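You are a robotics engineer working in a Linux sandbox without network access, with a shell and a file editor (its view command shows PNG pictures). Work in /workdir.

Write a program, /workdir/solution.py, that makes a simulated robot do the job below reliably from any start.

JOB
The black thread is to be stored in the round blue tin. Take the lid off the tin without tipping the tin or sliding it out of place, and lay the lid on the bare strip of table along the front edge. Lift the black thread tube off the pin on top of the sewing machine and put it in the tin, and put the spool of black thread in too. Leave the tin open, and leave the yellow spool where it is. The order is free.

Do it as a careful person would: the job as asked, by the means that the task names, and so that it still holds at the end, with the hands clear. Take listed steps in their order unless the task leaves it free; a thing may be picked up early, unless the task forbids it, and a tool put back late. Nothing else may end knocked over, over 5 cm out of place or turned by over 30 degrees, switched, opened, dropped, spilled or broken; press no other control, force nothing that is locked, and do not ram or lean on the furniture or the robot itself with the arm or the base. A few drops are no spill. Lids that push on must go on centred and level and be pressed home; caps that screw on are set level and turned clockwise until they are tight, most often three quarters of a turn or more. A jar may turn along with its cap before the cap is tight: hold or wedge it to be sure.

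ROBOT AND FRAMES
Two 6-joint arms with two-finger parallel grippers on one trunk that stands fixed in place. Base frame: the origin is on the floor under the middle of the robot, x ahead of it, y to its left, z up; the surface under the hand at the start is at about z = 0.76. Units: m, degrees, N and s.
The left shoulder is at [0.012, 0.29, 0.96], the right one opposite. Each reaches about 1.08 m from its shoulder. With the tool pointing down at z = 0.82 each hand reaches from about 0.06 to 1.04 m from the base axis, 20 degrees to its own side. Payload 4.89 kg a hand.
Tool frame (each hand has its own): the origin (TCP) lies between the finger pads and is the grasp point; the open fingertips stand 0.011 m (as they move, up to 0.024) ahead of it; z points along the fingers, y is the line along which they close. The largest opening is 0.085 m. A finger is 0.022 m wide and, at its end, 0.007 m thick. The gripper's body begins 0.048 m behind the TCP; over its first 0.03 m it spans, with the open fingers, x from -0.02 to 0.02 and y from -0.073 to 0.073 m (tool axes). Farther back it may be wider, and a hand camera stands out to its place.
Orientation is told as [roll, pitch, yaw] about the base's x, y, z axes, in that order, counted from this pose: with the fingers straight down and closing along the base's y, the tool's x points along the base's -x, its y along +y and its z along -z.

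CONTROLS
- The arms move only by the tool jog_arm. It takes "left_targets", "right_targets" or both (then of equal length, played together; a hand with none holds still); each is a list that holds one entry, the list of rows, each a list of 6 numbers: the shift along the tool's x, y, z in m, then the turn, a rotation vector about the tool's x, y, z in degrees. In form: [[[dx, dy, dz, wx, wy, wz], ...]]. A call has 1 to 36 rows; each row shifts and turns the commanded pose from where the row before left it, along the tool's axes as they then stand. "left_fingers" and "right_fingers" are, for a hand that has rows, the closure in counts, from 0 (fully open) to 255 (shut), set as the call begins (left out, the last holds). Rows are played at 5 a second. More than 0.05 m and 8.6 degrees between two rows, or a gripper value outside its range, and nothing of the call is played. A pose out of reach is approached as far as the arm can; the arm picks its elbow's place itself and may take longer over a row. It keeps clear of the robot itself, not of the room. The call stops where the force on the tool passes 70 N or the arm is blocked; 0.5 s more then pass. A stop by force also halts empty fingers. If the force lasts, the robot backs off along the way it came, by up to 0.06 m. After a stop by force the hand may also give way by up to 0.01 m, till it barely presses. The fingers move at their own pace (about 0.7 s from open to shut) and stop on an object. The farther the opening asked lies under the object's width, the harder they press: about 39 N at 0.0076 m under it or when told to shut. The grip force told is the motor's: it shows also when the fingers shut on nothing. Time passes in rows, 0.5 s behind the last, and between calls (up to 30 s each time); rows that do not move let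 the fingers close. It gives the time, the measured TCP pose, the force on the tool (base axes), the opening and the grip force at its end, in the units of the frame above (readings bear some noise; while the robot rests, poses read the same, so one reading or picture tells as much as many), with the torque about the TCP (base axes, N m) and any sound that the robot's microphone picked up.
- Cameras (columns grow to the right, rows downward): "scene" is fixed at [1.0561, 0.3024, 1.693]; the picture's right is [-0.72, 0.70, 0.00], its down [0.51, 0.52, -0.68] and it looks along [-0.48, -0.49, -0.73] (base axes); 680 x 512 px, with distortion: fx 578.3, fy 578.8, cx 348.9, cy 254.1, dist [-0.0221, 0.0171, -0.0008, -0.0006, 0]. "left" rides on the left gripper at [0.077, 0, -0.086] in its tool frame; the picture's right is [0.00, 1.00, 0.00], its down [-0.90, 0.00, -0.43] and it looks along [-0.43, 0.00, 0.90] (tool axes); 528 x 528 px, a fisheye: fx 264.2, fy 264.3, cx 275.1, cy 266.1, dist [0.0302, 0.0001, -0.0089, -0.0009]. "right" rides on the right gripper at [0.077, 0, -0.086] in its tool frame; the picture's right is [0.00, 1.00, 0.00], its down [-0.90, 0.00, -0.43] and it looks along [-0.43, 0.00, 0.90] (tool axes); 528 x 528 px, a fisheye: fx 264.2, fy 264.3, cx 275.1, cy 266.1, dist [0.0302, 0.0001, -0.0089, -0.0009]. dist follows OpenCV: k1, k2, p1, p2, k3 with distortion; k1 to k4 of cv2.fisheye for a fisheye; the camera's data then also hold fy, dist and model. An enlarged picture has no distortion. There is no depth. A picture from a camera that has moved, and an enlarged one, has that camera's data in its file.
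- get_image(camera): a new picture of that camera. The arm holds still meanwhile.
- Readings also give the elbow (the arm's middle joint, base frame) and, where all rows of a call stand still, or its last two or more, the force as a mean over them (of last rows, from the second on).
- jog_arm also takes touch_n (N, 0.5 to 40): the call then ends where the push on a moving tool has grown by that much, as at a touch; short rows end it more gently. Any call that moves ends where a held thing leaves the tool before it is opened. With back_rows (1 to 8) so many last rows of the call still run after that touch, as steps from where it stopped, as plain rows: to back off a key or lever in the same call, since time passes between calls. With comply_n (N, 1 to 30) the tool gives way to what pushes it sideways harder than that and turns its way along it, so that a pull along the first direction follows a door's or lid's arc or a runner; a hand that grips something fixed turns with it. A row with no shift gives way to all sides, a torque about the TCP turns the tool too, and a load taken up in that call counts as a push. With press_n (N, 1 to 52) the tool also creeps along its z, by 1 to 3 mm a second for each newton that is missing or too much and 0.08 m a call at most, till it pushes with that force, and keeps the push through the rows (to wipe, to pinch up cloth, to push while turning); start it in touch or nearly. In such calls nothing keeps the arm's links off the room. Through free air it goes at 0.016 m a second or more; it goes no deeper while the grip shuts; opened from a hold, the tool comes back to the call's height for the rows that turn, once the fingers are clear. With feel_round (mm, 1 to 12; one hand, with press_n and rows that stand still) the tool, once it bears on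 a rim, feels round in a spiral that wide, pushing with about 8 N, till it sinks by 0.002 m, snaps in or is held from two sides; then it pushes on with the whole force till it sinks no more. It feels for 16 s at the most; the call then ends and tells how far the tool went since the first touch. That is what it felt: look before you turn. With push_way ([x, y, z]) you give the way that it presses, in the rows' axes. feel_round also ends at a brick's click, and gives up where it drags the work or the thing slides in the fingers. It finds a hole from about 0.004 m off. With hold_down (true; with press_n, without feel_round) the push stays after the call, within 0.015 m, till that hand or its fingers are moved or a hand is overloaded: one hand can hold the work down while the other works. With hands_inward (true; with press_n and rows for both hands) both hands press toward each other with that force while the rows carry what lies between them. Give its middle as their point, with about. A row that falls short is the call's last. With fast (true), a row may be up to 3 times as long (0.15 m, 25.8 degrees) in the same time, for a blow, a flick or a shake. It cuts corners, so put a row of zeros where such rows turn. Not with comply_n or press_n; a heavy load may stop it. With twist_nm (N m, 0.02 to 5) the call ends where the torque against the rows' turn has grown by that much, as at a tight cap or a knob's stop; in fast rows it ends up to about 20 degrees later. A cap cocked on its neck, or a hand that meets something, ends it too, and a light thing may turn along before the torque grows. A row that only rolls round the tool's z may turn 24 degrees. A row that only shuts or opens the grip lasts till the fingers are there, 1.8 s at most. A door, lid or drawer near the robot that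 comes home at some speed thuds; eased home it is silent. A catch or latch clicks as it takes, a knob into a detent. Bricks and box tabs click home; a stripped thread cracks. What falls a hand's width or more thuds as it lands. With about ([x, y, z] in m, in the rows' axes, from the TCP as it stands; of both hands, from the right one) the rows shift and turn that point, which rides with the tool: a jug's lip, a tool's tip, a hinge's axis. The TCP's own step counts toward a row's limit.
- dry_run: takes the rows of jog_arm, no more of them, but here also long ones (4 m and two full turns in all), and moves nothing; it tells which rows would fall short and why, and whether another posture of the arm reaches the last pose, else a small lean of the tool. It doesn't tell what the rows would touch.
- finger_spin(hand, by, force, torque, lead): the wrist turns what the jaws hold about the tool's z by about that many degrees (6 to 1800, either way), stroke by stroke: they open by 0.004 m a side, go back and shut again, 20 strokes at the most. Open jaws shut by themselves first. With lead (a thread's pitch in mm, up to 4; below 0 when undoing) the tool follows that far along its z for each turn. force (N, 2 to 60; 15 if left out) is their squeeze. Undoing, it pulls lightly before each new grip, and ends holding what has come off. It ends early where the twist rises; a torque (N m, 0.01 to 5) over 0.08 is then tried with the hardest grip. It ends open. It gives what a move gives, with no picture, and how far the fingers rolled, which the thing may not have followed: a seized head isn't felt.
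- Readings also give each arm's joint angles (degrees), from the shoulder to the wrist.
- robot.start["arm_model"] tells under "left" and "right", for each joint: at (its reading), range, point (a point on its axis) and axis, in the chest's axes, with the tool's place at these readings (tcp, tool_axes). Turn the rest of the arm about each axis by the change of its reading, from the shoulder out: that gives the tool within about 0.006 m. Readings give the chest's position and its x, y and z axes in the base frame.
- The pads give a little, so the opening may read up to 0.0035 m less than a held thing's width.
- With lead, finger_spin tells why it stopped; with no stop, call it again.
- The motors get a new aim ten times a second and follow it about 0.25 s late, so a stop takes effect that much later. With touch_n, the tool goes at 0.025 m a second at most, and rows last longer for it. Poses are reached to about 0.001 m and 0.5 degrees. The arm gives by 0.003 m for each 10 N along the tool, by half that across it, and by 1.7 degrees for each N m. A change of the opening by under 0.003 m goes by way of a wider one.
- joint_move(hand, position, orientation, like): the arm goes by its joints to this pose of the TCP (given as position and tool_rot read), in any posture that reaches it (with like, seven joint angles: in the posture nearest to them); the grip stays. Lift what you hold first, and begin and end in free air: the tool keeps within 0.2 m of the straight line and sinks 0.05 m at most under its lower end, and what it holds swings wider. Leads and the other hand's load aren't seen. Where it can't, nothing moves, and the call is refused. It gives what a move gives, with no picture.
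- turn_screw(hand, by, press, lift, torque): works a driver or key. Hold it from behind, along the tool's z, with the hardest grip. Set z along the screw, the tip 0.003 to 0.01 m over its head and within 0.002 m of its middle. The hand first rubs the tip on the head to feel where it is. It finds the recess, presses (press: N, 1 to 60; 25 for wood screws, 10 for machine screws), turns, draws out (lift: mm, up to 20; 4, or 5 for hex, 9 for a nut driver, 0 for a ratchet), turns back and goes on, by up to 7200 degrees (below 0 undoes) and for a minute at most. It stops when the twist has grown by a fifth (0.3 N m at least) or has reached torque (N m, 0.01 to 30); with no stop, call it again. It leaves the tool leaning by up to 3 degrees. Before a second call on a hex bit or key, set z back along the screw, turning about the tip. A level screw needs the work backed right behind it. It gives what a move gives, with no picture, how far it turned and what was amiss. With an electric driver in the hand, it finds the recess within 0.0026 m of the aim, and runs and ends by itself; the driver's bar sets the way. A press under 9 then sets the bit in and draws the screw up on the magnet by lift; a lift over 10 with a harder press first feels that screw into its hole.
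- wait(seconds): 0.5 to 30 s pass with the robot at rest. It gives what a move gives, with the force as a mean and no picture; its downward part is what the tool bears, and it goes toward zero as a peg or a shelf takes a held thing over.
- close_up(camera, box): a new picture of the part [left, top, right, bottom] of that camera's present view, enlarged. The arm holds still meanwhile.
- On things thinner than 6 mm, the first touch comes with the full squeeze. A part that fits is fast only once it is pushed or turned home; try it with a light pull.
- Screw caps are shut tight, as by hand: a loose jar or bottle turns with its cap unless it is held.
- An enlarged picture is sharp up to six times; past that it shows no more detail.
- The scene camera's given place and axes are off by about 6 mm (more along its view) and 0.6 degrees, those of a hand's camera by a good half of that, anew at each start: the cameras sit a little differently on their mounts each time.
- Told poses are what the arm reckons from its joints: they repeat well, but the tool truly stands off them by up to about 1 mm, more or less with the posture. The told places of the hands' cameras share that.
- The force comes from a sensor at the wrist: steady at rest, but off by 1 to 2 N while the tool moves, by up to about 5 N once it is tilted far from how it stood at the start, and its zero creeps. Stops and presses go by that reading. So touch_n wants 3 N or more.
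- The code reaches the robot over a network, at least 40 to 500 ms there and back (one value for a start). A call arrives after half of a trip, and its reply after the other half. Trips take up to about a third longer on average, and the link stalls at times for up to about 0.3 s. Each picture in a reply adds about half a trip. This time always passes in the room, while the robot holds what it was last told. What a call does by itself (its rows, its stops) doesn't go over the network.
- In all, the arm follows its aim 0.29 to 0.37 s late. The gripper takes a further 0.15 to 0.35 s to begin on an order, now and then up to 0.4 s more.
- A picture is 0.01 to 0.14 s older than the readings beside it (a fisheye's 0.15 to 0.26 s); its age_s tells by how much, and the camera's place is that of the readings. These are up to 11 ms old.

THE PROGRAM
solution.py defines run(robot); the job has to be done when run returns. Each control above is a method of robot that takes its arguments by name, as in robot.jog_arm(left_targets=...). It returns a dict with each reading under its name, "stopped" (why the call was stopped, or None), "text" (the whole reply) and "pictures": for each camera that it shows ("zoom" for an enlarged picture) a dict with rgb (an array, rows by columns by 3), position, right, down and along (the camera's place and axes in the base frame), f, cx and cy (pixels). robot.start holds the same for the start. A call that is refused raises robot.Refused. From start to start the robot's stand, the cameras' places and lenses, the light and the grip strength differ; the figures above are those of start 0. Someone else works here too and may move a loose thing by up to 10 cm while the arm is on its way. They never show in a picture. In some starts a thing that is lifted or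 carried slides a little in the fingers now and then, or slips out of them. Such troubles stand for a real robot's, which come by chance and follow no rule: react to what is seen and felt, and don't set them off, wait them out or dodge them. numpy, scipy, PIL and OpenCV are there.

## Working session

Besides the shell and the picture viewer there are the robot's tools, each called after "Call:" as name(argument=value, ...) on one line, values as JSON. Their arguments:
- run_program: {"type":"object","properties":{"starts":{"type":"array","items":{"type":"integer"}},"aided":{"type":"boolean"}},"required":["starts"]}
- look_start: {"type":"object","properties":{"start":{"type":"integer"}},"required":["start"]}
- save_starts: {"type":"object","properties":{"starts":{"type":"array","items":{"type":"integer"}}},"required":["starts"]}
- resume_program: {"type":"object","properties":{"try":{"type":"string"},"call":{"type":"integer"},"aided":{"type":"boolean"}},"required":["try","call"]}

Start 0 reads:
t: 0.0
left_position: [0.4555, 0.1322, 1.1909]
left_tool_rot: [0.0, 0.0, 0.0]
left_contact_force: [0.0, 0.0, 0.0]
left_wrist_torque: [0.0, 0.0, 0.0]
left_opening: 0.0853
left_gripper_force: 0.0
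left_joint angles: [20.2, -2.5, 0.0, 85.4, 82.9, 90.0, 20.1]
left_elbow: [0.04, 0.4198, 1.3849]
right_position: [0.4792, -0.2911, 1.2123]
right_tool_rot: [0.0, 0.0, 0.0]
right_contact_force: [0.0, 0.0, 0.0]
right_wrist_torque: [0.0, 0.0, 0.0]
right_opening: 0.0853
right_gripper_force: 0.1
right_joint angles: [-0.7, -9.1, 0.0, 88.2, 79.1, 90.0, -0.7]
right_elbow: [-0.0072, -0.4121, 1.38]
chest position: [-0.0001, -0.0002, 0.9599]
chest axes: [[1.0, 0.0, 0.0], [0.0, 1.0, 0.0], [0.0, 0.0, 1.0]]
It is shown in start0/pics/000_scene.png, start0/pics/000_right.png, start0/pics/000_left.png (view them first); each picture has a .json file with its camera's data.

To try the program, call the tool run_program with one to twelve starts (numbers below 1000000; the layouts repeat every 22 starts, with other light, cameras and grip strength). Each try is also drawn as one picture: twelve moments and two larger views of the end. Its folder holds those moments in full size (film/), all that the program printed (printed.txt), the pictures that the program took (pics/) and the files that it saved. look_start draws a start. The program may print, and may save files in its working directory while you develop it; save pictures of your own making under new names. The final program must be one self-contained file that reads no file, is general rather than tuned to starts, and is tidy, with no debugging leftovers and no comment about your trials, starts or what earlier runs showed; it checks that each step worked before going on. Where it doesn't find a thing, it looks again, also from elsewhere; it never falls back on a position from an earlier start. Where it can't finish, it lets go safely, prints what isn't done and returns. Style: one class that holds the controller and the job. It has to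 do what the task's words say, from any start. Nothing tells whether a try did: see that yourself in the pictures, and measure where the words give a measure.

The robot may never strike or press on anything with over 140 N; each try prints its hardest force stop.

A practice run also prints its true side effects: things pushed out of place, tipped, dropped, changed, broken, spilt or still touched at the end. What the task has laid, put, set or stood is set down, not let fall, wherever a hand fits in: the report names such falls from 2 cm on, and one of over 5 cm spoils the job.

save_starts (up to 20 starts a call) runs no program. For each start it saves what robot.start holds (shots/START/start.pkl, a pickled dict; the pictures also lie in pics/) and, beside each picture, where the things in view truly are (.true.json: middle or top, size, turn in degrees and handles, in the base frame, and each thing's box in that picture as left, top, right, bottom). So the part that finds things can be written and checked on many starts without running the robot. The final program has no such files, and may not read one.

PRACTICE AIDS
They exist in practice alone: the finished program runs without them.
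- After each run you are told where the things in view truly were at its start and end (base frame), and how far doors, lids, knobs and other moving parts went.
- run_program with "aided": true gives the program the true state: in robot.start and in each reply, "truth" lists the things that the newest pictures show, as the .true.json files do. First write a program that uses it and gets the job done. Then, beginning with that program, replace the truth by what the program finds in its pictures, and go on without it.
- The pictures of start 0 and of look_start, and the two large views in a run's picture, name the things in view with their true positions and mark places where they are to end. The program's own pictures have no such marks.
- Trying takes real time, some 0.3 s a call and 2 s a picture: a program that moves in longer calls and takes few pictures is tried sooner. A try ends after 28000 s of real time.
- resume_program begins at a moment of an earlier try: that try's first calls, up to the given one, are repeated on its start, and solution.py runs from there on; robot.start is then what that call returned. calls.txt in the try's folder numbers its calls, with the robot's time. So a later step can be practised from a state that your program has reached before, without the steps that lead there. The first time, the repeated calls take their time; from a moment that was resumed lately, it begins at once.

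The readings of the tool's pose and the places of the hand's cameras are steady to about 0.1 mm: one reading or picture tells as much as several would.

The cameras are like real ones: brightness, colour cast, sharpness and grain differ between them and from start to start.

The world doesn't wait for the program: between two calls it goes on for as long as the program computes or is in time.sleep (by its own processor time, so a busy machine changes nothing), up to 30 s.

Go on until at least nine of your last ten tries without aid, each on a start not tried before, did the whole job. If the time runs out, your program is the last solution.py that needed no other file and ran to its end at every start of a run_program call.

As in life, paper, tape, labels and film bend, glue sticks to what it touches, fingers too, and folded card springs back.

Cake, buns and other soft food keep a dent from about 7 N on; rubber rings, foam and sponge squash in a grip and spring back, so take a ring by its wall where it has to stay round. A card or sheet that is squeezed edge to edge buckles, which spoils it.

```bash
cd /workdir; ls -laR . | head -50; cat start0/pics/*.json; nproc; free -g; python -V; pip list 2>/dev/null
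```

```text
.:
total 16
drwxr-xr-x  4 agent agent 4096 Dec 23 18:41 .
drwxr-xr-x 22 root  root  4096 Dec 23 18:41 ..
drwxr-xr-x  2 agent agent 4096 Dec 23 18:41 pics
drwxr-xr-x  3 agent agent 4096 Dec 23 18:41 start0

./pics:
total 8
drwxr-xr-x 2 agent agent 4096 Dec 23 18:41 .
drwxr-xr-x 4 agent agent 4096 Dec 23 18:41 ..

./start0:
total 12
drwxr-xr-x 3 agent agent 4096 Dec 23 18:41 .
drwxr-xr-x 4 agent agent 4096 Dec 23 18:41 ..
drwxr-xr-x 2 agent agent 4096 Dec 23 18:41 pics

./start0/pics:
total 1332
drwxr-xr-x 2 agent agent   4096 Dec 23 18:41 .
drwxr-xr-x 3 agent agent   4096 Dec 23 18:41 ..
-rw-r--r-- 1 agent agent    273 Jan  1  1970 000_left.json
-rw-r--r-- 1 agent agent 378615 Jan  1  1970 000_left.png
-rw-r--r-- 1 agent agent    273 Jan  1  1970 000_right.json
-rw-r--r-- 1 agent agent 374838 Jan  1  1970 000_right.png
-rw-r--r-- 1 agent agent    277 Jan  1  1970 000_scene.json
-rw-r--r-- 1 agent agent 583062 Jan  1  1970 000_scene.png
{"position": [0.3787, 0.131, 1.2764], "right": [-0.0002, 1.0, -0.0011], "down": [0.9028, 0.0008, 0.4301], "along": [0.4301, -0.0009, -0.9028], "f": 264.2, "cx": 275.1, "cy": 266.1, "fy": 264.3, "dist": [0.0302, 0.0001, -0.0089, -0.0009], "model": "fisheye", "age_s": 0.186}{"position": [0.4022, -0.2906, 1.2978], "right": [-0.0009, 1.0, -0.0009], "down": [0.9024, 0.0012, 0.431], "along": [0.431, -0.0004, -0.9024], "f": 264.2, "cx": 275.1, "cy": 266.1, "fy": 264.3, "dist": [0.0302, 0.0001, -0.0089, -0.0009], "model": "fisheye", "age_s": 0.188}{"position": [1.0561, 0.3024, 1.693], "right": [-0.7159, 0.6982, 0.0], "down": [0.5113, 0.5243, -0.6809], "along": [-0.4754, -0.4875, -0.7324], "f": 578.3, "cx": 348.9, "cy": 254.1, "fy": 578.8, "dist": [-0.0221, 0.0171, -0.0008, -0.0006, 0], "model": "radial", "age_s": 0.028}2
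               total        used        free      shared  buff/cache   available
Mem:               3           0           3           0           0           3
Swap:              0           0           0
Python 3.13.15
```

View /workdir/start0/pics/000_scene.png

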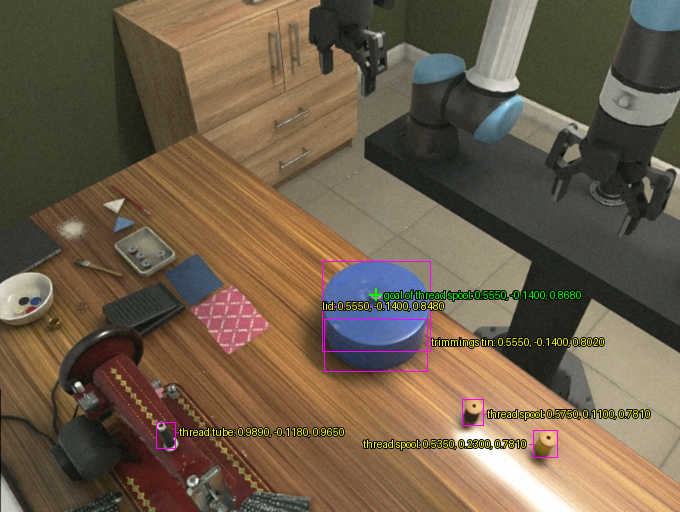

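View /workdir/start0/pics/000_left.png

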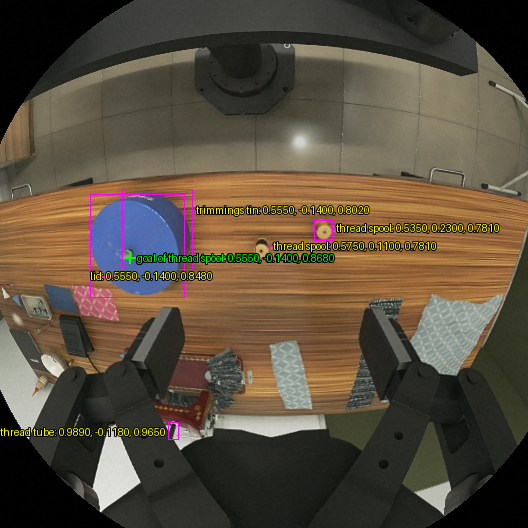

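View /workdir/start0/pics/000_right.png

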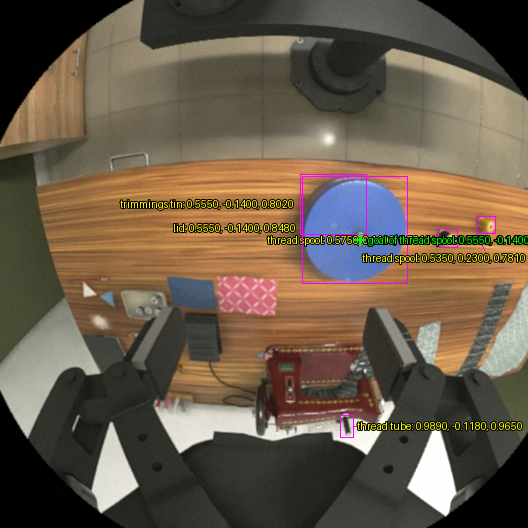

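Call:
save_starts(starts=[0,1,2,3,4,5,6,7,8,9,10,11,12,13,14,15,16,17,18,19])

```text
shots/0: start.pkl, pics/000_scene.true.json, pics/000_right.true.json, pics/000_left.true.json
shots/1: start.pkl, pics/000_scene.true.json, pics/000_right.true.json, pics/000_left.true.json
shots/2: start.pkl, pics/000_scene.true.json, pics/000_right.true.json, pics/000_left.true.json
shots/3: start.pkl, pics/000_scene.true.json, pics/000_right.true.json, pics/000_left.true.json
shots/4: start.pkl, pics/000_scene.true.json, pics/000_right.true.json, pics/000_left.true.json
shots/5: start.pkl, pics/000_scene.true.json, pics/000_right.true.json, pics/000_left.true.json
shots/6: start.pkl, pics/000_scene.true.json, pics/000_right.true.json, pics/000_left.true.json
shots/7: start.pkl, pics/000_scene.true.json, pics/000_right.true.json, pics/000_left.true.json
shots/8: start.pkl, pics/000_scene.true.json, pics/000_right.true.json, pics/000_left.true.json
shots/9: start.pkl, pics/000_scene.true.json, pics/000_right.true.json, pics/000_left.true.json
shots/10: start.pkl, pics/000_scene.true.json, pics/000_right.true.json, pics/000_left.true.json
shots/11: start.pkl, pics/000_scene.true.json, pics/000_right.true.json, pics/000_left.true.json
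shots/12: start.pkl, pics/000_scene.true.json, pics/000_right.true.json, pics/000_left.true.json
shots/13: start.pkl, pics/000_scene.true.json, pics/000_right.true.json, pics/000_left.true.json
shots/14: start.pkl, pics/000_scene.true.json, pics/000_right.true.json, pics/000_left.true.json
shots/15: start.pkl, pics/000_scene.true.json, pics/000_right.true.json, pics/000_left.true.json
shots/16: start.pkl, pics/000_scene.true.json, pics/000_right.true.json, pics/000_left.true.json
shots/17: start.pkl, pics/000_scene.true.json, pics/000_right.true.json, pics/000_left.true.json
shots/18: start.pkl, pics/000_scene.true.json, pics/000_right.true.json, pics/000_left.true.json
shots/19: start.pkl, pics/000_scene.true.json, pics/000_right.true.json, pics/000_left.true.json
```

Call:
save_starts(starts=[20,21,22,23,24,25,26,27,28,29,30,31,32,33,34,35,36,37,38,39])

```text
shots/20: start.pkl, pics/000_scene.true.json, pics/000_right.true.json, pics/000_left.true.json
shots/21: start.pkl, pics/000_scene.true.json, pics/000_right.true.json, pics/000_left.true.json
shots/22: start.pkl, pics/000_scene.true.json, pics/000_right.true.json, pics/000_left.true.json
shots/23: start.pkl, pics/000_scene.true.json, pics/000_right.true.json, pics/000_left.true.json
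shots/24: start.pkl, pics/000_scene.true.json, pics/000_right.true.json, pics/000_left.true.json
shots/25: start.pkl, pics/000_scene.true.json, pics/000_right.true.json, pics/000_left.true.json
shots/26: start.pkl, pics/000_scene.true.json, pics/000_right.true.json, pics/000_left.true.json
shots/27: start.pkl, pics/000_scene.true.json, pics/000_right.true.json, pics/000_left.true.json
shots/28: start.pkl, pics/000_scene.true.json, pics/000_right.true.json, pics/000_left.true.json
shots/29: start.pkl, pics/000_scene.true.json, pics/000_right.true.json, pics/000_left.true.json
shots/30: start.pkl, pics/000_scene.true.json, pics/000_right.true.json, pics/000_left.true.json
shots/31: start.pkl, pics/000_scene.true.json, pics/000_right.true.json, pics/000_left.true.json
shots/32: start.pkl, pics/000_scene.true.json, pics/000_right.true.json, pics/000_left.true.json
shots/33: start.pkl, pics/000_scene.true.json, pics/000_right.true.json, pics/000_left.true.json
shots/34: start.pkl, pics/000_scene.true.json, pics/000_right.true.json, pics/000_left.true.json
shots/35: start.pkl, pics/000_scene.true.json, pics/000_right.true.json, pics/000_left.true.json
shots/36: start.pkl, pics/000_scene.true.json, pics/000_right.true.json, pics/000_left.true.json
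shots/37: start.pkl, pics/000_scene.true.json, pics/000_right.true.json, pics/000_left.true.json
shots/38: start.pkl, pics/000_scene.true.json, pics/000_right.true.json, pics/000_left.true.json
shots/39: start.pkl, pics/000_scene.true.json, pics/000_right.true.json, pics/000_left.true.json
```

```bash
cd /workdir; ls shots/0 shots/0/pics; cat shots/0/pics/000_scene.true.json; echo; python -c "
import pickle
d=pickle.load(open('shots/0/start.pkl','rb'))
for k,v in d.items():
    if k=='pictures':
        for c,p in v.items(): print(c,{a:(b if a!='rgb' else b.shape) for a,b in p.items()})
    else: print(k,repr(v))
"; python -c "import numpy,scipy,cv2,PIL;print(numpy.__version__,scipy.__version__,cv2.__version__,PIL.__version__)"; python -c "import matplotlib"
```

```text
shots/0:
pics
start.pkl

shots/0/pics:
000_left.json
000_left.png
000_left.true.json
000_right.json
000_right.png
000_right.true.json
000_scene.json
000_scene.png
000_scene.true.json
{"time_s": 0.0, "things": [{"name": "trimmings tin", "centre": [0.555, -0.14, 0.802], "size": [0.196, 0.196, 0.085], "yaw": -90.0, "tilt": 0, "foot_top_z": [0.76, 0.845], "box": [324, 319, 427, 371]}, {"name": "thread tube", "centre": [0.989, -0.118, 0.965], "size": [0.014, 0.014, 0.056], "yaw": -90.0, "tilt": 0, "foot_top_z": [0.937, 0.993], "box": [156, 422, 175, 448]}, {"name": "thread spool", "centre": [0.575, 0.11, 0.781], "size": [0.028, 0.028, 0.043], "yaw": -90.0, "tilt": 0, "foot_top_z": [0.76, 0.803], "box": [462, 399, 483, 425]}, {"name": "lid", "centre": [0.555, -0.14, 0.848], "size": [0.202, 0.202, 0.034], "yaw": -90.0, "tilt": 0, "foot_top_z": [0.831, 0.865], "handles": [[0.555, -0.14, 0.86]], "box": [322, 261, 430, 351]}, {"name": "thread spool", "centre": [0.535, 0.23, 0.781], "size": [0.028, 0.028, 0.043],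 "yaw": -90.0, "tilt": 0, "foot_top_z": [0.76, 0.803], "box": [533, 430, 557, 457]}]}
stopped None
text 't: 0.0\nleft_position: [0.4555, 0.1322, 1.1909]\nleft_tool_rot: [0.0, 0.0, 0.0]\nleft_contact_force: [0.0, 0.0, 0.0]\nleft_wrist_torque: [0.0, 0.0, 0.0]\nleft_opening: 0.0853\nleft_gripper_force: 0.0\nleft_joint angles: [20.2, -2.5, 0.0, 85.4, 82.9, 90.0, 20.1]\nleft_elbow: [0.04, 0.4198, 1.3849]\nright_position: [0.4792, -0.2911, 1.2123]\nright_tool_rot: [0.0, 0.0, 0.0]\nright_contact_force: [0.0, 0.0, 0.0]\nright_wrist_torque: [0.0, 0.0, 0.0]\nright_opening: 0.0853\nright_gripper_force: 0.1\nright_joint angles: [-0.7, -9.1, 0.0, 88.2, 79.1, 90.0, -0.7]\nright_elbow: [-0.0072, -0.4121, 1.38]\nchest position: [-0.0001, -0.0002, 0.9599]\nchest axes: [[1.0, 0.0, 0.0], [0.0, 1.0, 0.0], [0.0, 0.0, 1.0]]'
t 0.0
left_position [0.4555, 0.1322, 1.1909]
left_tool_rot [0.0, 0.0, 0.0]
left_contact_force [0.0, 0.0, 0.0]
left_wrist_torque [0.0, 0.0, 0.0]
left_opening 0.0853
left_gripper_force 0.0
left_joint angles [20.2, -2.5, 0.0, 85.4, 82.9, 90.0, 20.1]
left_elbow [0.04, 0.4198, 1.3849]
right_position [0.4792, -0.2911, 1.2123]
right_tool_rot [0.0, 0.0, 0.0]
right_contact_force [0.0, 0.0, 0.0]
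right_wrist_torque [0.0, 0.0, 0.0]
right_opening 0.0853
right_gripper_force 0.1
right_joint angles [-0.7, -9.1, 0.0, 88.2, 79.1, 90.0, -0.7]
right_elbow [-0.0072, -0.4121, 1.38]
chest position [-0.0001, -0.0002, 0.9599]
chest axes [[1.0, 0.0, 0.0], [0.0, 1.0, 0.0], [0.0, 0.0, 1.0]]
scene {'position': array([1.0561, 0.3024, 1.693 ]), 'right': array([-0.7159,  0.6982,  0.    ]), 'down': array([ 0.5113,  0.5243, -0.6809]), 'along': array([-0.4754, -0.4875, -0.7324]), 'f': 578.3, 'cx': 348.9, 'cy': 254.1, 'fy': 578.8, 'dist': array([-0.0221,  0.0171, -0.0008, -0.0006,  0.    ]), 'model': 'radial', 'age_s': 0.028, 'rgb': (512, 680, 3)}
right {'position': array([ 0.4022, -0.2906,  1.2978]), 'right': array([-9.e-04,  1.e+00, -9.e-04]), 'down': array([0.9024, 0.0012, 0.431 ]), 'along': array([ 4.310e-01, -4.000e-04, -9.024e-01]), 'f': 264.2, 'cx': 275.1, 'cy': 266.1, 'fy': 264.3, 'dist': array([ 0.0302,  0.0001, -0.0089, -0.0009]), 'model': 'fisheye', 'age_s': 0.188, 'rgb': (528, 528, 3)}
left {'position': array([0.3787, 0.131 , 1.2764]), 'right': array([-2.0e-04,  1.0e+00, -1.1e-03]), 'down': array([9.028e-01, 8.000e-04, 4.301e-01]), 'along': array([ 4.301e-01, -9.000e-04, -9.028e-01]), 'f': 264.2, 'cx': 275.1, 'cy': 266.1, 'fy': 264.3, 'dist': array([ 0.0302,  0.0001, -0.0089, -0.0009]), 'model': 'fisheye', 'age_s': 0.186, 'rgb': (528, 528, 3)}
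arm_model {'left': {'at': [20.16, -2.49, 0.0, 85.4, 82.9, 89.98, 20.15], 'range': [[-170.0, 170.0], [-95.0, 112.0], [0.0, 0.0], [2.0, 164.0], [-66.0, 273.0], [-170.0, 170.0], [-175.0, 175.0]], 'point': [[0.06, 0.42, 0.0], [0.0124, 0.2905, 0.0], [0.0124, 0.2905, 0.0], [0.0403, 0.4198, 0.4246], [0.4054, 0.2857, 0.473], [0.3617, 0.1665, 0.473], [0.4555, 0.132, 0.373]], 'axis': [[0.0, 0.0, -1.0], [0.3446, 0.9387, 0.0], [0.0, 0.0, 0.0], [0.3446, 0.9387, 0.0], [-0.3446, -0.9387, 0.0], [0.9387, -0.3446, -0.0001], [0.0002, 0.0003, 1.0]], 'slides': [False, False, False, False, False, False, False], 'tcp': [0.4555, 0.132, 0.2309], 'tool_axes': [[-1.0, 0.0002, 0.0002], [0.0002, 1.0, -0.0003], [-0.0002, -0.0003, -1.0]]}, 'right': {'at': [-0.67, -9.12, 0.0, 88.17, 79.08, 90.01, -0.68], 'range': [[-170.0, 170.0], [-95.0, 112.0], [0.0, 0.0], [2.0, 164.0], [-66.0, 273.0], [-170.0, 170.0], [-175.0, 175.0]], 'point': [[0.06, -0.42, 0.0], [0.0616, -0.282, 0.0], [0.0616, -0.282, 0.0], [-0.0073, -0.4122, 0.4196], [0.3776, -0.4167, 0.4941], [0.3791, -0.2897, 0.4941], [0.4791, -0.2909, 0.3941]], 'axis': [[0.0, 0.0, 1.0], [0.0118, 0.9999, 0.0], [0.0, 0.0, 0.0], [0.0118, 0.9999, 0.0], [-0.0118, -0.9999, 0.0], [-0.9999, 0.0118, -0.0005], [0.0005, -0.0003, -1.0]], 'slides': [False, False, False, False, False, False, False], 'tcp': [0.4792, -0.291, 0.2521], 'tool_axes': [[-1.0, -0.0001, -0.0005], [-0.0001, 1.0, -0.0003], [0.0005, -0.0003, -1.0]]}}
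2.3.5 1.16.1 4.12.0 12.3.0Traceback (most recent call last):
  File "<string>", line 1, in <module>
    import matplotlib
ModuleNotFoundError: No module named 'matplotlib'
```

```bash
cd /workdir; cat > /tmp/t.py <<'E'
import json,pickle
for s in range(40):
    T={}
    for c in ['scene','left','right']:
        for t in json.load(open(f'shots/{s}/pics/000_{c}.true.json'))['things']:
            k=(t['name'],tuple(t['centre']))
            T.setdefault(k,[t,''])[1]+=c[0]
    d=pickle.load(open(f'shots/{s}/start.pkl','rb'))
    print(s,'L',d['left_position'],d['left_tool_rot'],'R',d['right_position'],d['right_tool_rot'],'chest',d['chest position'],d['pictures']['scene']['position'])
    for k in sorted(T):
        t,c=T[k]; print('    ',t['name'],t['centre'],t['size'],t['yaw'],t['tilt'],t['foot_top_z'],c)
E
python /tmp/t.py | head -150
```

```text
0 L [0.4555, 0.1322, 1.1909] [0.0, 0.0, 0.0] R [0.4792, -0.2911, 1.2123] [0.0, 0.0, 0.0] chest [-0.0001, -0.0002, 0.9599] [1.0561 0.3024 1.693 ]
     lid [0.555, -0.14, 0.848] [0.202, 0.202, 0.034] -90.0 0 [0.831, 0.865] slr
     thread spool [0.535, 0.23, 0.781] [0.028, 0.028, 0.043] -90.0 0 [0.76, 0.803] slr
     thread spool [0.575, 0.11, 0.781] [0.028, 0.028, 0.043] -90.0 0 [0.76, 0.803] slr
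     thread tube [0.989, -0.118, 0.965] [0.014, 0.014, 0.056] -90.0 0 [0.937, 0.993] slr
     trimmings tin [0.555, -0.14, 0.802] [0.196, 0.196, 0.085] -90.0 0 [0.76, 0.845] slr
1 L [0.3829, 0.0622, 1.2151] [-0.1, 0.0, -0.1] R [0.5077, -0.3821, 1.1615] [-0.1, -0.1, 0.0] chest [-0.0, -0.0, 0.9599] [1.0297 0.4202 1.5023]Traceback (most recent call last):
  File "/tmp/t.py", line 11, in <module>
    t,c=T[k]; print('    ',t['name'],t['centre'],t['size'],t['yaw'],t['tilt'],t['foot_top_z'],c)
                                                 ~^^^^^^^^
KeyError: 'size'
```

```bash
cd /workdir; mkdir -p v; cat > /tmp/m.py <<'E'
import pickle,numpy as np,cv2
for cam in ['scene','left','right']:
  for b in range(0,24,6):
    ims=[]
    for s in range(b,b+6):
        d=pickle.load(open(f'shots/{s}/start.pkl','rb'))
        im=d['pictures'][cam]['rgb'][:,:,::-1].copy()
        im=cv2.resize(im,(680,512)) if cam=='scene' else cv2.resize(im,(528,528))
        cv2.putText(im,str(s),(5,25),0,1,(0,255,255),2)
        ims.append(im)
    cv2.imwrite(f'v/{cam}_{b}.png',np.vstack([np.hstack(ims[:3]),np.hstack(ims[3:])]))
E
python /tmp/m.py
```

```text
(no output)
```

View /workdir/v/scene_0.png

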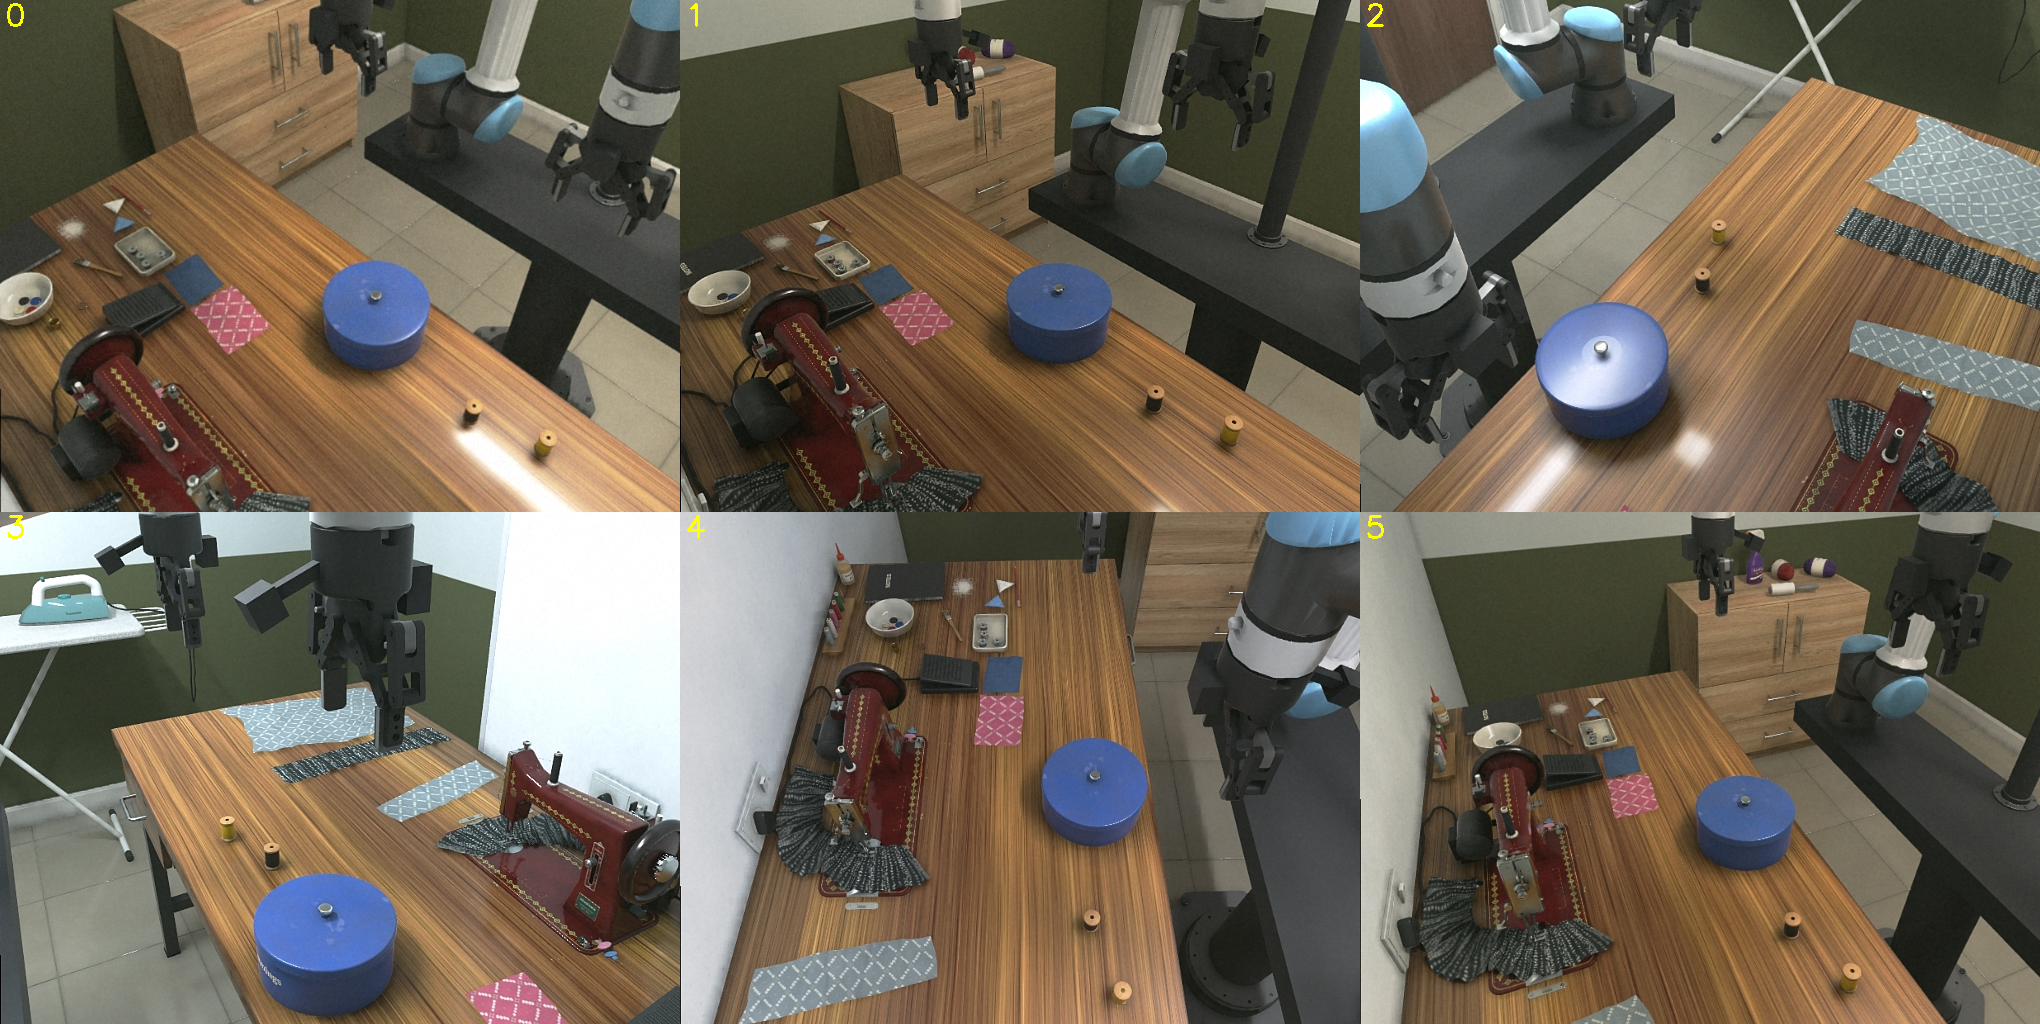

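```bash
cd /workdir; cat shots/1/pics/000_scene.true.json; echo; cat > /tmp/t.py <<'E'
import json,pickle
for s in range(40):
    T={}
    for c in ['scene','left','right']:
        for t in json.load(open(f'shots/{s}/pics/000_{c}.true.json'))['things']:
            k=(t['name'],tuple(t.get('centre',t.get('top',[]))))
            T.setdefault(k,[t,''])[1]+=c[0]
    d=pickle.load(open(f'shots/{s}/start.pkl','rb'))
    print(s,'L',d['left_position'],'R',d['right_position'],'chest',d['chest position'],d['pictures']['scene']['position'])
    print('    ',' | '.join(f"{T[k][0]['name'][-5:]} {list(k[1])} {T[k][0].get('size',[''])[0]} {T[k][0].get('yaw')} {T[k][1]}" for k in sorted(T)))
E
python /tmp/t.py | head -150
```

```text
{"time_s": 0.0, "things": [{"name": "trimmings tin", "centre": [0.455, -0.14, 0.802], "size": [0.196, 0.196, 0.085], "yaw": -90.0, "tilt": 0, "foot_top_z": [0.76, 0.845], "box": [327, 310, 429, 364]}, {"name": "thread tube", "centre": [0.889, -0.118, 0.965], "size": [0.014, 0.014, 0.056], "yaw": -90.0, "tilt": 0, "foot_top_z": [0.937, 0.993], "box": [148, 356, 167, 391]}, {"name": "thread spool", "centre": [0.475, 0.11, 0.781], "size": [0.028, 0.028, 0.043], "yaw": -90.0, "tilt": 0, "foot_top_z": [0.76, 0.803], "box": [464, 385, 485, 415]}, {"name": "lid", "centre": [0.455, -0.14, 0.848], "size": [0.202, 0.202, 0.034], "yaw": -90.0, "tilt": 0, "foot_top_z": [0.831, 0.865], "handles": [[0.455, -0.14, 0.86]], "box": [326, 263, 432, 337]}, {"name": "pink cloth scrap", "centre": [0.642, -0.358, 0.761], "corners": [[0.697, -0.293, 0.761], [0.597, -0.285, 0.761], [0.588, -0.426, 0.76], [0.689, -0.432, 0.765]], "top_z": 0.765, "own_corners": [[0.588, -0.426, 0.76], [0.689, -0.432, 0.765], [0.697, -0.293, 0.761], [0.597, -0.285, 0.761]], "lies_open": 1.0, "box":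 [198, 290, 276, 346]}, {"name": "blue denim patch", "centre": [0.637, -0.495, 0.762], "corners": [[0.682, -0.438, 0.761], [0.599, -0.439, 0.762], [0.59, -0.553, 0.761], [0.674, -0.553, 0.763]], "top_z": 0.765, "own_corners": [[0.59, -0.553, 0.761], [0.674, -0.553, 0.763], [0.682, -0.438, 0.761], [0.599, -0.439, 0.762]], "lies_open": 1.0, "box": [178, 264, 234, 305]}]}
0 L [0.4555, 0.1322, 1.1909] R [0.4792, -0.2911, 1.2123] chest [-0.0001, -0.0002, 0.9599] [1.0561 0.3024 1.693 ]
     lid [0.555, -0.14, 0.848] 0.202 -90.0 slr | spool [0.535, 0.23, 0.781] 0.028 -90.0 slr | spool [0.575, 0.11, 0.781] 0.028 -90.0 slr |  tube [0.989, -0.118, 0.965] 0.014 -90.0 slr | s tin [0.555, -0.14, 0.802] 0.196 -90.0 slr
1 L [0.3829, 0.0622, 1.2151] R [0.5077, -0.3821, 1.1615] chest [-0.0, -0.0, 0.9599] [1.0297 0.4202 1.5023]
     patch [0.637, -0.495, 0.762]  None slr | lid [0.455, -0.14, 0.848] 0.202 -90.0 slr | scrap [0.642, -0.358, 0.761]  None slr | spool [0.475, 0.11, 0.781] 0.028 -90.0 slr |  tube [0.889, -0.118, 0.965] 0.014 -90.0 slr | s tin [0.455, -0.14, 0.802] 0.196 -90.0 slr
2 L [0.4568, 0.1267, 1.2036] R [0.6022, -0.3943, 1.167] chest [0.0001, 0.0002, 0.96] [ 0.963  -0.5539  1.6894]
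     patch [0.687, -0.495, 0.762]  None slr | wheel [0.938, -0.327, 0.91]  None slr | lid [0.505, -0.14, 0.848] 0.202 -90.0 slr | pedal [0.814, -0.48, 0.796]  None slr | scrap [0.692, -0.358, 0.761]  None slr | lever [0.895, -0.254, 0.878]  None slr | spool [0.485, 0.23, 0.781] 0.028 -90.0 slr | spool [0.525, 0.11, 0.781] 0.028 -90.0 slr |  tube [0.939, -0.118, 0.965] 0.014 -90.0 slr | s tin [0.505, -0.14, 0.802] 0.196 -90.0 slr
3 L [0.4632, 0.1007, 1.2046] R [0.4963, -0.3282, 1.2372] chest [-0.0001, -0.0, 0.9602] [ 0.2579 -0.7431  1.4449]
     lid [0.555, -0.14, 0.848] 0.202 -90.0 slr | spool [0.535, 0.23, 0.781] 0.028 -90.0 slr | spool [0.575, 0.11, 0.781] 0.028 -90.0 slr |  tube [0.989, -0.118, 0.965] 0.014 -90.0 slr | s tin [0.555, -0.14, 0.802] 0.196 -90.0 slr
4 L [0.3764, 0.0973, 1.2665] R [0.4871, -0.2771, 1.2546] chest [-0.0001, -0.0001, 0.9598] [0.5739 0.4292 1.7379]
     lid [0.455, -0.14, 0.848] 0.202 -90.0 slr | spool [0.475, 0.11, 0.781] 0.028 -90.0 slr |  tube [0.889, -0.118, 0.965] 0.014 -90.0 slr | s tin [0.455, -0.14, 0.802] 0.196 -90.0 slr
5 L [0.3773, 0.0883, 1.2552] R [0.5033, -0.3313, 1.2] chest [-0.0, 0.0002, 0.96] [0.8472 0.5617 1.5318]
     lid [0.505, -0.14, 0.848] 0.202 -90.0 slr | spool [0.525, 0.11, 0.781] 0.028 -90.0 slr |  tube [0.939, -0.118, 0.965] 0.014 -90.0 slr | s tin [0.505, -0.14, 0.802] 0.196 -90.0 slr
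6 L [0.3822, 0.0654, 1.2149] R [0.4707, -0.3057, 1.2206] chest [0.0002, -0.0, 0.9599] [0.7552 0.4225 1.7222]
     lid [0.555, -0.14, 0.848] 0.202 -90.0 slr | spool [0.575, 0.11, 0.781] 0.028 -90.0 slr |  tube [0.989, -0.118, 0.965] 0.014 -90.0 slr | s tin [0.555, -0.14, 0.802] 0.196 -90.0 slr
7 L [0.3807, 0.0713, 1.2537] R [0.4843, -0.2831, 1.2521] chest [0.0001, -0.0, 0.9599] [0.5535 0.5938 1.5841]
     lid [0.455, -0.14, 0.848] 0.202 -90.0 slr | spool [0.475, 0.11, 0.781] 0.028 -90.0 slr |  tube [0.889, -0.118, 0.965] 0.014 -90.0 slr | s tin [0.455, -0.14, 0.802] 0.196 -90.0 slr
8 L [0.4526, 0.1419, 1.2071] R [0.4911, -0.2699, 1.1873] chest [-0.0001, -0.0002, 0.9599] [1.0781 0.5735 1.9492]
     lid [0.505, -0.14, 0.848] 0.202 -90.0 slr | spool [0.485, 0.23, 0.781] 0.028 -90.0 slr | spool [0.525, 0.11, 0.781] 0.028 -90.0 slr |  tube [0.939, -0.118, 0.965] 0.014 -90.0 slr | s tin [0.505, -0.14, 0.802] 0.196 -90.0 slr
9 L [0.3826, 0.0676, 1.2347] R [0.4291, -0.2008, 1.2366] chest [-0.0, 0.0002, 0.9601] [1.0539 0.885  1.6981]
     lid [0.555, -0.14, 0.848] 0.202 -90.0 slr | spool [0.575, 0.11, 0.781] 0.028 -90.0 slr |  tube [0.989, -0.118, 0.965] 0.014 -90.0 slr | s tin [0.555, -0.14, 0.802] 0.196 -90.0 slr
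10 L [0.3797, 0.0787, 1.2239] R [0.4951, -0.3572, 1.2552] chest [0.0, -0.0, 0.96] [0.9691 1.021  2.1004]
     lid [0.455, -0.14, 0.848] 0.202 -90.0 slr | spool [0.475, 0.11, 0.781] 0.028 -90.0 slr |  tube [0.889, -0.118, 0.965] 0.014 -90.0 slr | s tin [0.455, -0.14, 0.802] 0.196 -90.0 slr
11 L [0.5359, 0.1641, 1.1595] R [0.4042, -0.2475, 1.265] chest [0.0001, -0.0002, 0.9599] [ 0.9866 -0.5031  1.6583]
     lid [0.505, -0.14, 0.848] 0.202 -90.0 slr | spool [0.485, 0.23, 0.781] 0.028 -90.0 slr | spool [0.525, 0.11, 0.781] 0.028 -90.0 slr |  tube [0.939, -0.118, 0.965] 0.014 -90.0 slr | s tin [0.505, -0.14, 0.802] 0.196 -90.0 slr
12 L [0.3739, 0.1064, 1.2446] R [0.5678, -0.3128, 1.1614] chest [-0.0, 0.0001, 0.9601] [1.0584 0.4426 1.577 ]
     lid [0.555, -0.14, 0.848] 0.202 -90.0 slr | scrap [0.742, -0.358, 0.761]  None slr | spool [0.575, 0.11, 0.781] 0.028 -90.0 slr |  tube [0.989, -0.118, 0.965] 0.014 -90.0 slr | s tin [0.555, -0.14, 0.802] 0.196 -90.0 slr
13 L [0.4572, 0.1267, 1.1974] R [0.4989, -0.2566, 1.1942] chest [0.0001, 0.0, 0.96] [0.7061 0.475  1.6963]
     lid [0.455, -0.14, 0.848] 0.202 -90.0 slr | spool [0.435, 0.23, 0.781] 0.028 -90.0 slr | spool [0.475, 0.11, 0.781] 0.028 -90.0 slr |  tube [0.889, -0.118, 0.965] 0.014 -90.0 slr | s tin [0.455, -0.14, 0.802] 0.196 -90.0 slr
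14 L [0.3818, 0.0694, 1.2452] R [0.4611, -0.3192, 1.1734] chest [0.0001, -0.0001, 0.96] [1.1578 0.7019 1.7621]
     lid [0.505, -0.14, 0.848] 0.202 -90.0 slr | spool [0.525, 0.11, 0.781] 0.028 -90.0 slr |  tube [0.939, -0.118, 0.965] 0.014 -90.0 slr | s tin [0.505, -0.14, 0.802] 0.196 -90.0 slr
15 L [0.4512, 0.1454, 1.2025] R [0.5507, -0.368, 1.1932] chest [0.0001, 0.0002, 0.9598] [0.7645 0.4332 1.6899]
     lid [0.555, -0.14, 0.848] 0.202 -90.0 slr | spool [0.535, 0.23, 0.781] 0.028 -90.0 slr | spool [0.575, 0.11, 0.781] 0.028 -90.0 slr |  tube [0.989, -0.118, 0.965] 0.014 -90.0 slr | s tin [0.555, -0.14, 0.802] 0.196 -90.0 slr
16 L [0.3798, 0.0798, 1.223] R [0.4827, -0.2844, 1.1652] chest [-0.0002, -0.0, 0.9599] [0.3517 0.6524 1.4595]
     lid [0.455, -0.14, 0.848] 0.202 -90.0 slr | scrap [0.642, -0.358, 0.761]  None slr | spool [0.475, 0.11, 0.781] 0.028 -90.0 slr |  tube [0.889, -0.118, 0.965] 0.014 -90.0 slr | s tin [0.455, -0.14, 0.802] 0.196 -90.0 slr
17 L [0.5363, 0.1637, 1.1757] R [0.5167, -0.3581, 1.2084] chest [-0.0, -0.0, 0.9598] [ 0.9114 -1.1169  1.6102]
     lid [0.505, -0.14, 0.848] 0.202 -90.0 slr | spool [0.485, 0.23, 0.781] 0.028 -90.0 slr | spool [0.525, 0.11, 0.781] 0.028 -90.0 slr |  tube [0.939, -0.118, 0.965] 0.014 -90.0 slr | s tin [0.505, -0.14, 0.802] 0.196 -90.0 slr
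18 L [0.4689, 0.0716, 1.187] R [0.4799, -0.3577, 1.1762] chest [0.0, -0.0001, 0.96] [0.7695 0.5411 1.5545]
     lid [0.455, -0.14, 0.848] 0.202 -90.0 slr | scrap [0.642, -0.358, 0.761]  None slr | spool [0.435, 0.23, 0.781] 0.028 -90.0 slr | spool [0.475, 0.11, 0.781] 0.028 -90.0 slr |  tube [0.889, -0.118, 0.965] 0.014 -90.0 slr | s tin [0.455, -0.14, 0.802] 0.196 -90.0 slr
19 L [0.4631, 0.1022, 1.2051] R [0.4259, -0.2082, 1.2513] chest [-0.0, -0.0, 0.9601] [ 0.9068 -0.7356  1.466 ]
     lid [0.505, -0.14, 0.848] 0.202 -90.0 slr | spool [0.485, 0.23, 0.781] 0.028 -90.0 slr | spool [0.525, 0.11, 0.781] 0.028 -90.0 slr |  tube [0.939, -0.118, 0.965] 0.014 -90.0 slr | s tin [0.505, -0.14, 0.802] 0.196 -90.0 slr
20 L [0.3804, 0.0768, 1.2283] R [0.4635, -0.316, 1.2044] chest [0.0001, -0.0001, 0.9602] [0.8078 0.5094 1.6181]
     lid [0.505, -0.14, 0.848] 0.202 -90.0 slr | spool [0.525, 0.11, 0.781] 0.028 -90.0 slr |  tube [0.939, -0.118, 0.965] 0.014 -90.0 slr | s tin [0.505, -0.14, 0.802] 0.196 -90.0 slr
21 L [0.383, 0.063, 1.2515] R [0.5652, -0.3825, 1.1634] chest [-0.0001, 0.0001, 0.9598] [0.6555 0.4454 1.6775]
     patch [0.687, -0.495, 0.762]  None slr | lid [0.505, -0.14, 0.848] 0.202 -90.0 slr | scrap [0.692, -0.358, 0.761]  None slr | spool [0.525, 0.11, 0.781] 0.028 -90.0 slr |  tube [0.939, -0.118, 0.965] 0.014 -90.0 slr | s tin [0.505, -0.14, 0.802] 0.196 -90.0 slr
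22 L [0.3812, 0.0724, 1.2477] R [0.5509, -0.3031, 1.1599] chest [0.0001, -0.0, 0.96] [1.0688 0.2913 1.6875]
     lid [0.555, -0.14, 0.848] 0.202 -90.0 slr | scrap [0.742, -0.358, 0.761]  None slr | spool [0.575, 0.11, 0.781] 0.028 -90.0 slr |  tube [0.989, -0.118, 0.965] 0.014 -90.0 slr | s tin [0.555, -0.14, 0.802] 0.196 -90.0 slr
23 L [0.4647, 0.0988, 1.1697] R [0.4563, -0.3259, 1.2047] chest [0.0001, 0.0001, 0.9601] [ 0.789  -0.6697  1.6262]
     lid [0.455, -0.14, 0.848] 0.202 -90.0 slr | spool [0.435, 0.23, 0.781] 0.028 -90.0 slr | spool [0.475, 0.11, 0.781] 0.028 -90.0 slr |  tube [0.889, -0.118, 0.965] 0.014 -90.0 slr | s tin [0.455, -0.14, 0.802] 0.196 -90.0 slr
24 L [0.3818, 0.0686, 1.2614] R [0.5947, -0.4293, 1.1594] chest [0.0, -0.0001, 0.96] [0.9039 0.3977 1.6466]
     patch [0.687, -0.495, 0.762]  None slr | obbin [0.738, -0.593, 0.77] 0.02 -90.0 slr | obbin [0.702, -0.596, 0.77] 0.02 -90.0 slr | ntrol [0.81, -0.48, 0.771] 0.088 -90.0 slr | wheel [0.938, -0.327, 0.91]  None slr | lid [0.505, -0.14, 0.848] 0.202 -90.0 slr | pedal [0.814, -0.48, 0.796]  None slr | scrap [0.692, -0.358, 0.761]  None slr | lever [0.895, -0.253, 0.878]  None slr | spool [0.525, 0.11, 0.781] 0.028 -90.0 slr |  tube [0.939, -0.118, 0.965] 0.014 -90.0 slr | s tin [0.505, -0.14, 0.802] 0.196 -90.0 slr
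25 L [0.3682, 0.1243, 1.2582] R [0.4857, -0.2797, 1.2017] chest [-0.0, -0.0, 0.9602] [0.9771 0.5169 1.5744]
     lid [0.555, -0.14, 0.848] 0.202 -90.0 slr | spool [0.575, 0.11, 0.781] 0.028 -90.0 slr |  tube [0.989, -0.118, 0.965] 0.014 -90.0 slr | s tin [0.555, -0.14, 0.802] 0.196 -90.0 slr
26 L [0.4549, 0.134, 1.1947] R [0.5632, -0.4159, 1.1749] chest [0.0, 0.0001, 0.9599] [ 0.9645 -0.6237  1.6244]
     patch [0.637, -0.495, 0.762]  None slr | wheel [0.888, -0.327, 0.91]  None slr | lid [0.455, -0.14, 0.848] 0.202 -90.0 slr | pedal [0.764, -0.48, 0.796]  None slr | scrap [0.642, -0.358, 0.761]  None slr | lever [0.845, -0.253, 0.878]  None slr | spool [0.435, 0.23, 0.781] 0.028 -90.0 slr | spool [0.475, 0.11, 0.781] 0.028 -90.0 slr |  tube [0.889, -0.118, 0.965] 0.014 -90.0 slr | s tin [0.455, -0.14, 0.802] 0.196 -90.0 slr
27 L [0.4454, 0.1627, 1.2313] R [0.5376, -0.3222, 1.1808] chest [0.0001, -0.0001, 0.96] [ 1.0051 -0.4021  1.7228]
     lid [0.505, -0.14, 0.848] 0.202 -90.0 slr | scrap [0.692, -0.358, 0.761]  None slr | spool [0.525, 0.11, 0.781] 0.028 -90.0 slr |  tube [0.939, -0.118, 0.965] 0.014 -90.0 slr | s tin [0.505, -0.14, 0.802] 0.196 -90.0 slr
28 L [0.5369, 0.1611, 1.1813] R [0.5371, -0.3625, 1.1833] chest [-0.0001, -0.0001, 0.9601] [ 1.0784 -0.3968  1.7188]
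     lid [0.555, -0.14, 0.848] 0.202 -90.0 slr | spool [0.535, 0.23, 0.781] 0.028 -90.0 slr | spool [0.575, 0.11, 0.781] 0.028 -90.0 slr |  tube [0.989, -0.118, 0.965] 0.014 -90.0 slr | s tin [0.555, -0.14, 0.802] 0.196 -90.0 slr
29 L [0.5307, 0.1798, 1.1696] R [0.4879, -0.276, 1.2366] chest [-0.0001, -0.0, 0.96] [ 0.9604 -0.662   1.9992]
     lid [0.455, -0.14, 0.848] 0.202 -90.0 slr | spool [0.435, 0.23, 0.781] 0.028 -90.0 slr | spool [0.475, 0.11, 0.781] 0.028 -90.0 slr |  tube [0.889, -0.118, 0.965] 0.014 -90.0 slr | s tin [0.455, -0.14, 0.802] 0.196 -90.0 slr
30 L [0.3806, 0.0744, 1.2493] R [0.4688, -0.3075, 1.2329] chest [-0.0, -0.0, 0.9599] [0.7564 0.5518 1.5936]
     lid [0.505, -0.14, 0.848] 0.202 -90.0 slr | spool [0.525, 0.11, 0.781] 0.028 -90.0 slr |  tube [0.939, -0.118, 0.965] 0.014 -90.0 slr | s tin [0.505, -0.14, 0.802] 0.196 -90.0 slr
31 L [0.5386, 0.1562, 1.1766] R [0.4816, -0.2863, 1.2495] chest [0.0001, 0.0002, 0.9599] [ 0.8965 -0.6566  1.6131]
     lid [0.555, -0.14, 0.848] 0.202 -90.0 slr | spool [0.535, 0.23, 0.781] 0.028 -90.0 slr | spool [0.575, 0.11, 0.781] 0.028 -90.0 slr |  tube [0.989, -0.118, 0.965] 0.014 -90.0 slr | s tin [0.555, -0.14, 0.802] 0.196 -90.0 slr
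32 L [0.4637, 0.1004, 1.179] R [0.5007, -0.2521, 1.2406] chest [-0.0, -0.0001, 0.96] [ 0.3905 -0.7578  1.5125]
     lid [0.455, -0.14, 0.848] 0.202 -90.0 slr | spool [0.435, 0.23, 0.781] 0.028 -90.0 slr | spool [0.475, 0.11, 0.781] 0.028 -90.0 slr |  tube [0.889, -0.118, 0.965] 0.014 -90.0 slr | s tin [0.455, -0.14, 0.802] 0.196 -90.0 slr
33 L [0.3748, 0.102, 1.2529] R [0.5029, -0.3342, 1.1837] chest [0.0002, -0.0001, 0.9599] [0.8503 0.5761 1.5088]
     lid [0.505, -0.14, 0.848] 0.202 -90.0 slr | spool [0.525, 0.11, 0.781] 0.028 -90.0 slr |  tube [0.939, -0.118, 0.965] 0.014 -90.0 slr | s tin [0.505, -0.14, 0.802] 0.196 -90.0 slr
34 L [0.3823, 0.0652, 1.2242] R [0.5004, -0.2526, 1.2055] chest [0.0001, -0.0, 0.9599] [0.9402 0.7076 1.9307]
     lid [0.555, -0.14, 0.848] 0.202 -90.0 slr | spool [0.575, 0.11, 0.781] 0.028 -90.0 slr |  tube [0.989, -0.118, 0.965] 0.014 -90.0 slr | s tin [0.555, -0.14, 0.802] 0.196 -90.0 slr
35 L [0.4546, 0.1347, 1.2201] R [0.4984, -0.257, 1.193] chest [-0.0, 0.0001, 0.96] [1.0758 0.4103 1.5375]
     lid [0.455, -0.14, 0.848] 0.202 -90.0 slr | spool [0.435, 0.23, 0.781] 0.028 -90.0 slr | spool [0.475, 0.11, 0.781] 0.028 -90.0 slr |  tube [0.889, -0.118, 0.965] 0.014 -90.0 slr | s tin [0.455, -0.14, 0.802] 0.196 -90.0 slr
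36 L [0.364, 0.1343, 1.2649] R [0.4942, -0.3465, 1.1969] chest [-0.0, 0.0001, 0.96] [0.9264 0.5813 1.442 ]
     lid [0.505, -0.14, 0.848] 0.202 -90.0 slr | spool [0.525, 0.11, 0.781] 0.028 -90.0 slr |  tube [0.939, -0.118, 0.965] 0.014 -90.0 slr | s tin [0.505, -0.14, 0.802] 0.196 -90.0 slr
37 L [0.5318, 0.1778, 1.1742] R [0.493, -0.2671, 1.2058] chest [0.0001, -0.0001, 0.9599] [ 0.989  -0.5857  1.6204]
     lid [0.555, -0.14, 0.848] 0.202 -90.0 slr | spool [0.535, 0.23, 0.781] 0.028 -90.0 slr | spool [0.575, 0.11, 0.781] 0.028 -90.0 slr |  tube [0.989, -0.118, 0.965] 0.014 -90.0 slr | s tin [0.555, -0.14, 0.802] 0.196 -90.0 slr
38 L [0.4633, 0.103, 1.2092] R [0.4464, -0.3393, 1.2541] chest [0.0001, -0.0002, 0.96] [0.6765 0.4034 1.7201]
     lid [0.455, -0.14, 0.848] 0.202 -90.0 slr | spool [0.435, 0.23, 0.781] 0.028 -90.0 slr | spool [0.475, 0.11, 0.781] 0.028 -90.0 slr |  tube [0.889, -0.118, 0.965] 0.014 -90.0 slr | s tin [0.455, -0.14, 0.802] 0.196 -90.0 slr
39 L [0.3829, 0.0608, 1.2534] R [0.4738, -0.2991, 1.25] chest [0.0, -0.0001, 0.9598] [0.5236 0.487  1.6774]
     lid [0.505, -0.14, 0.848] 0.202 -90.0 slr | spool [0.525, 0.11, 0.781] 0.028 -90.0 slr |  tube [0.939, -0.118, 0.965] 0.014 -90.0 slr | s tin [0.505, -0.14, 0.802] 0.196 -90.0 slr
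```

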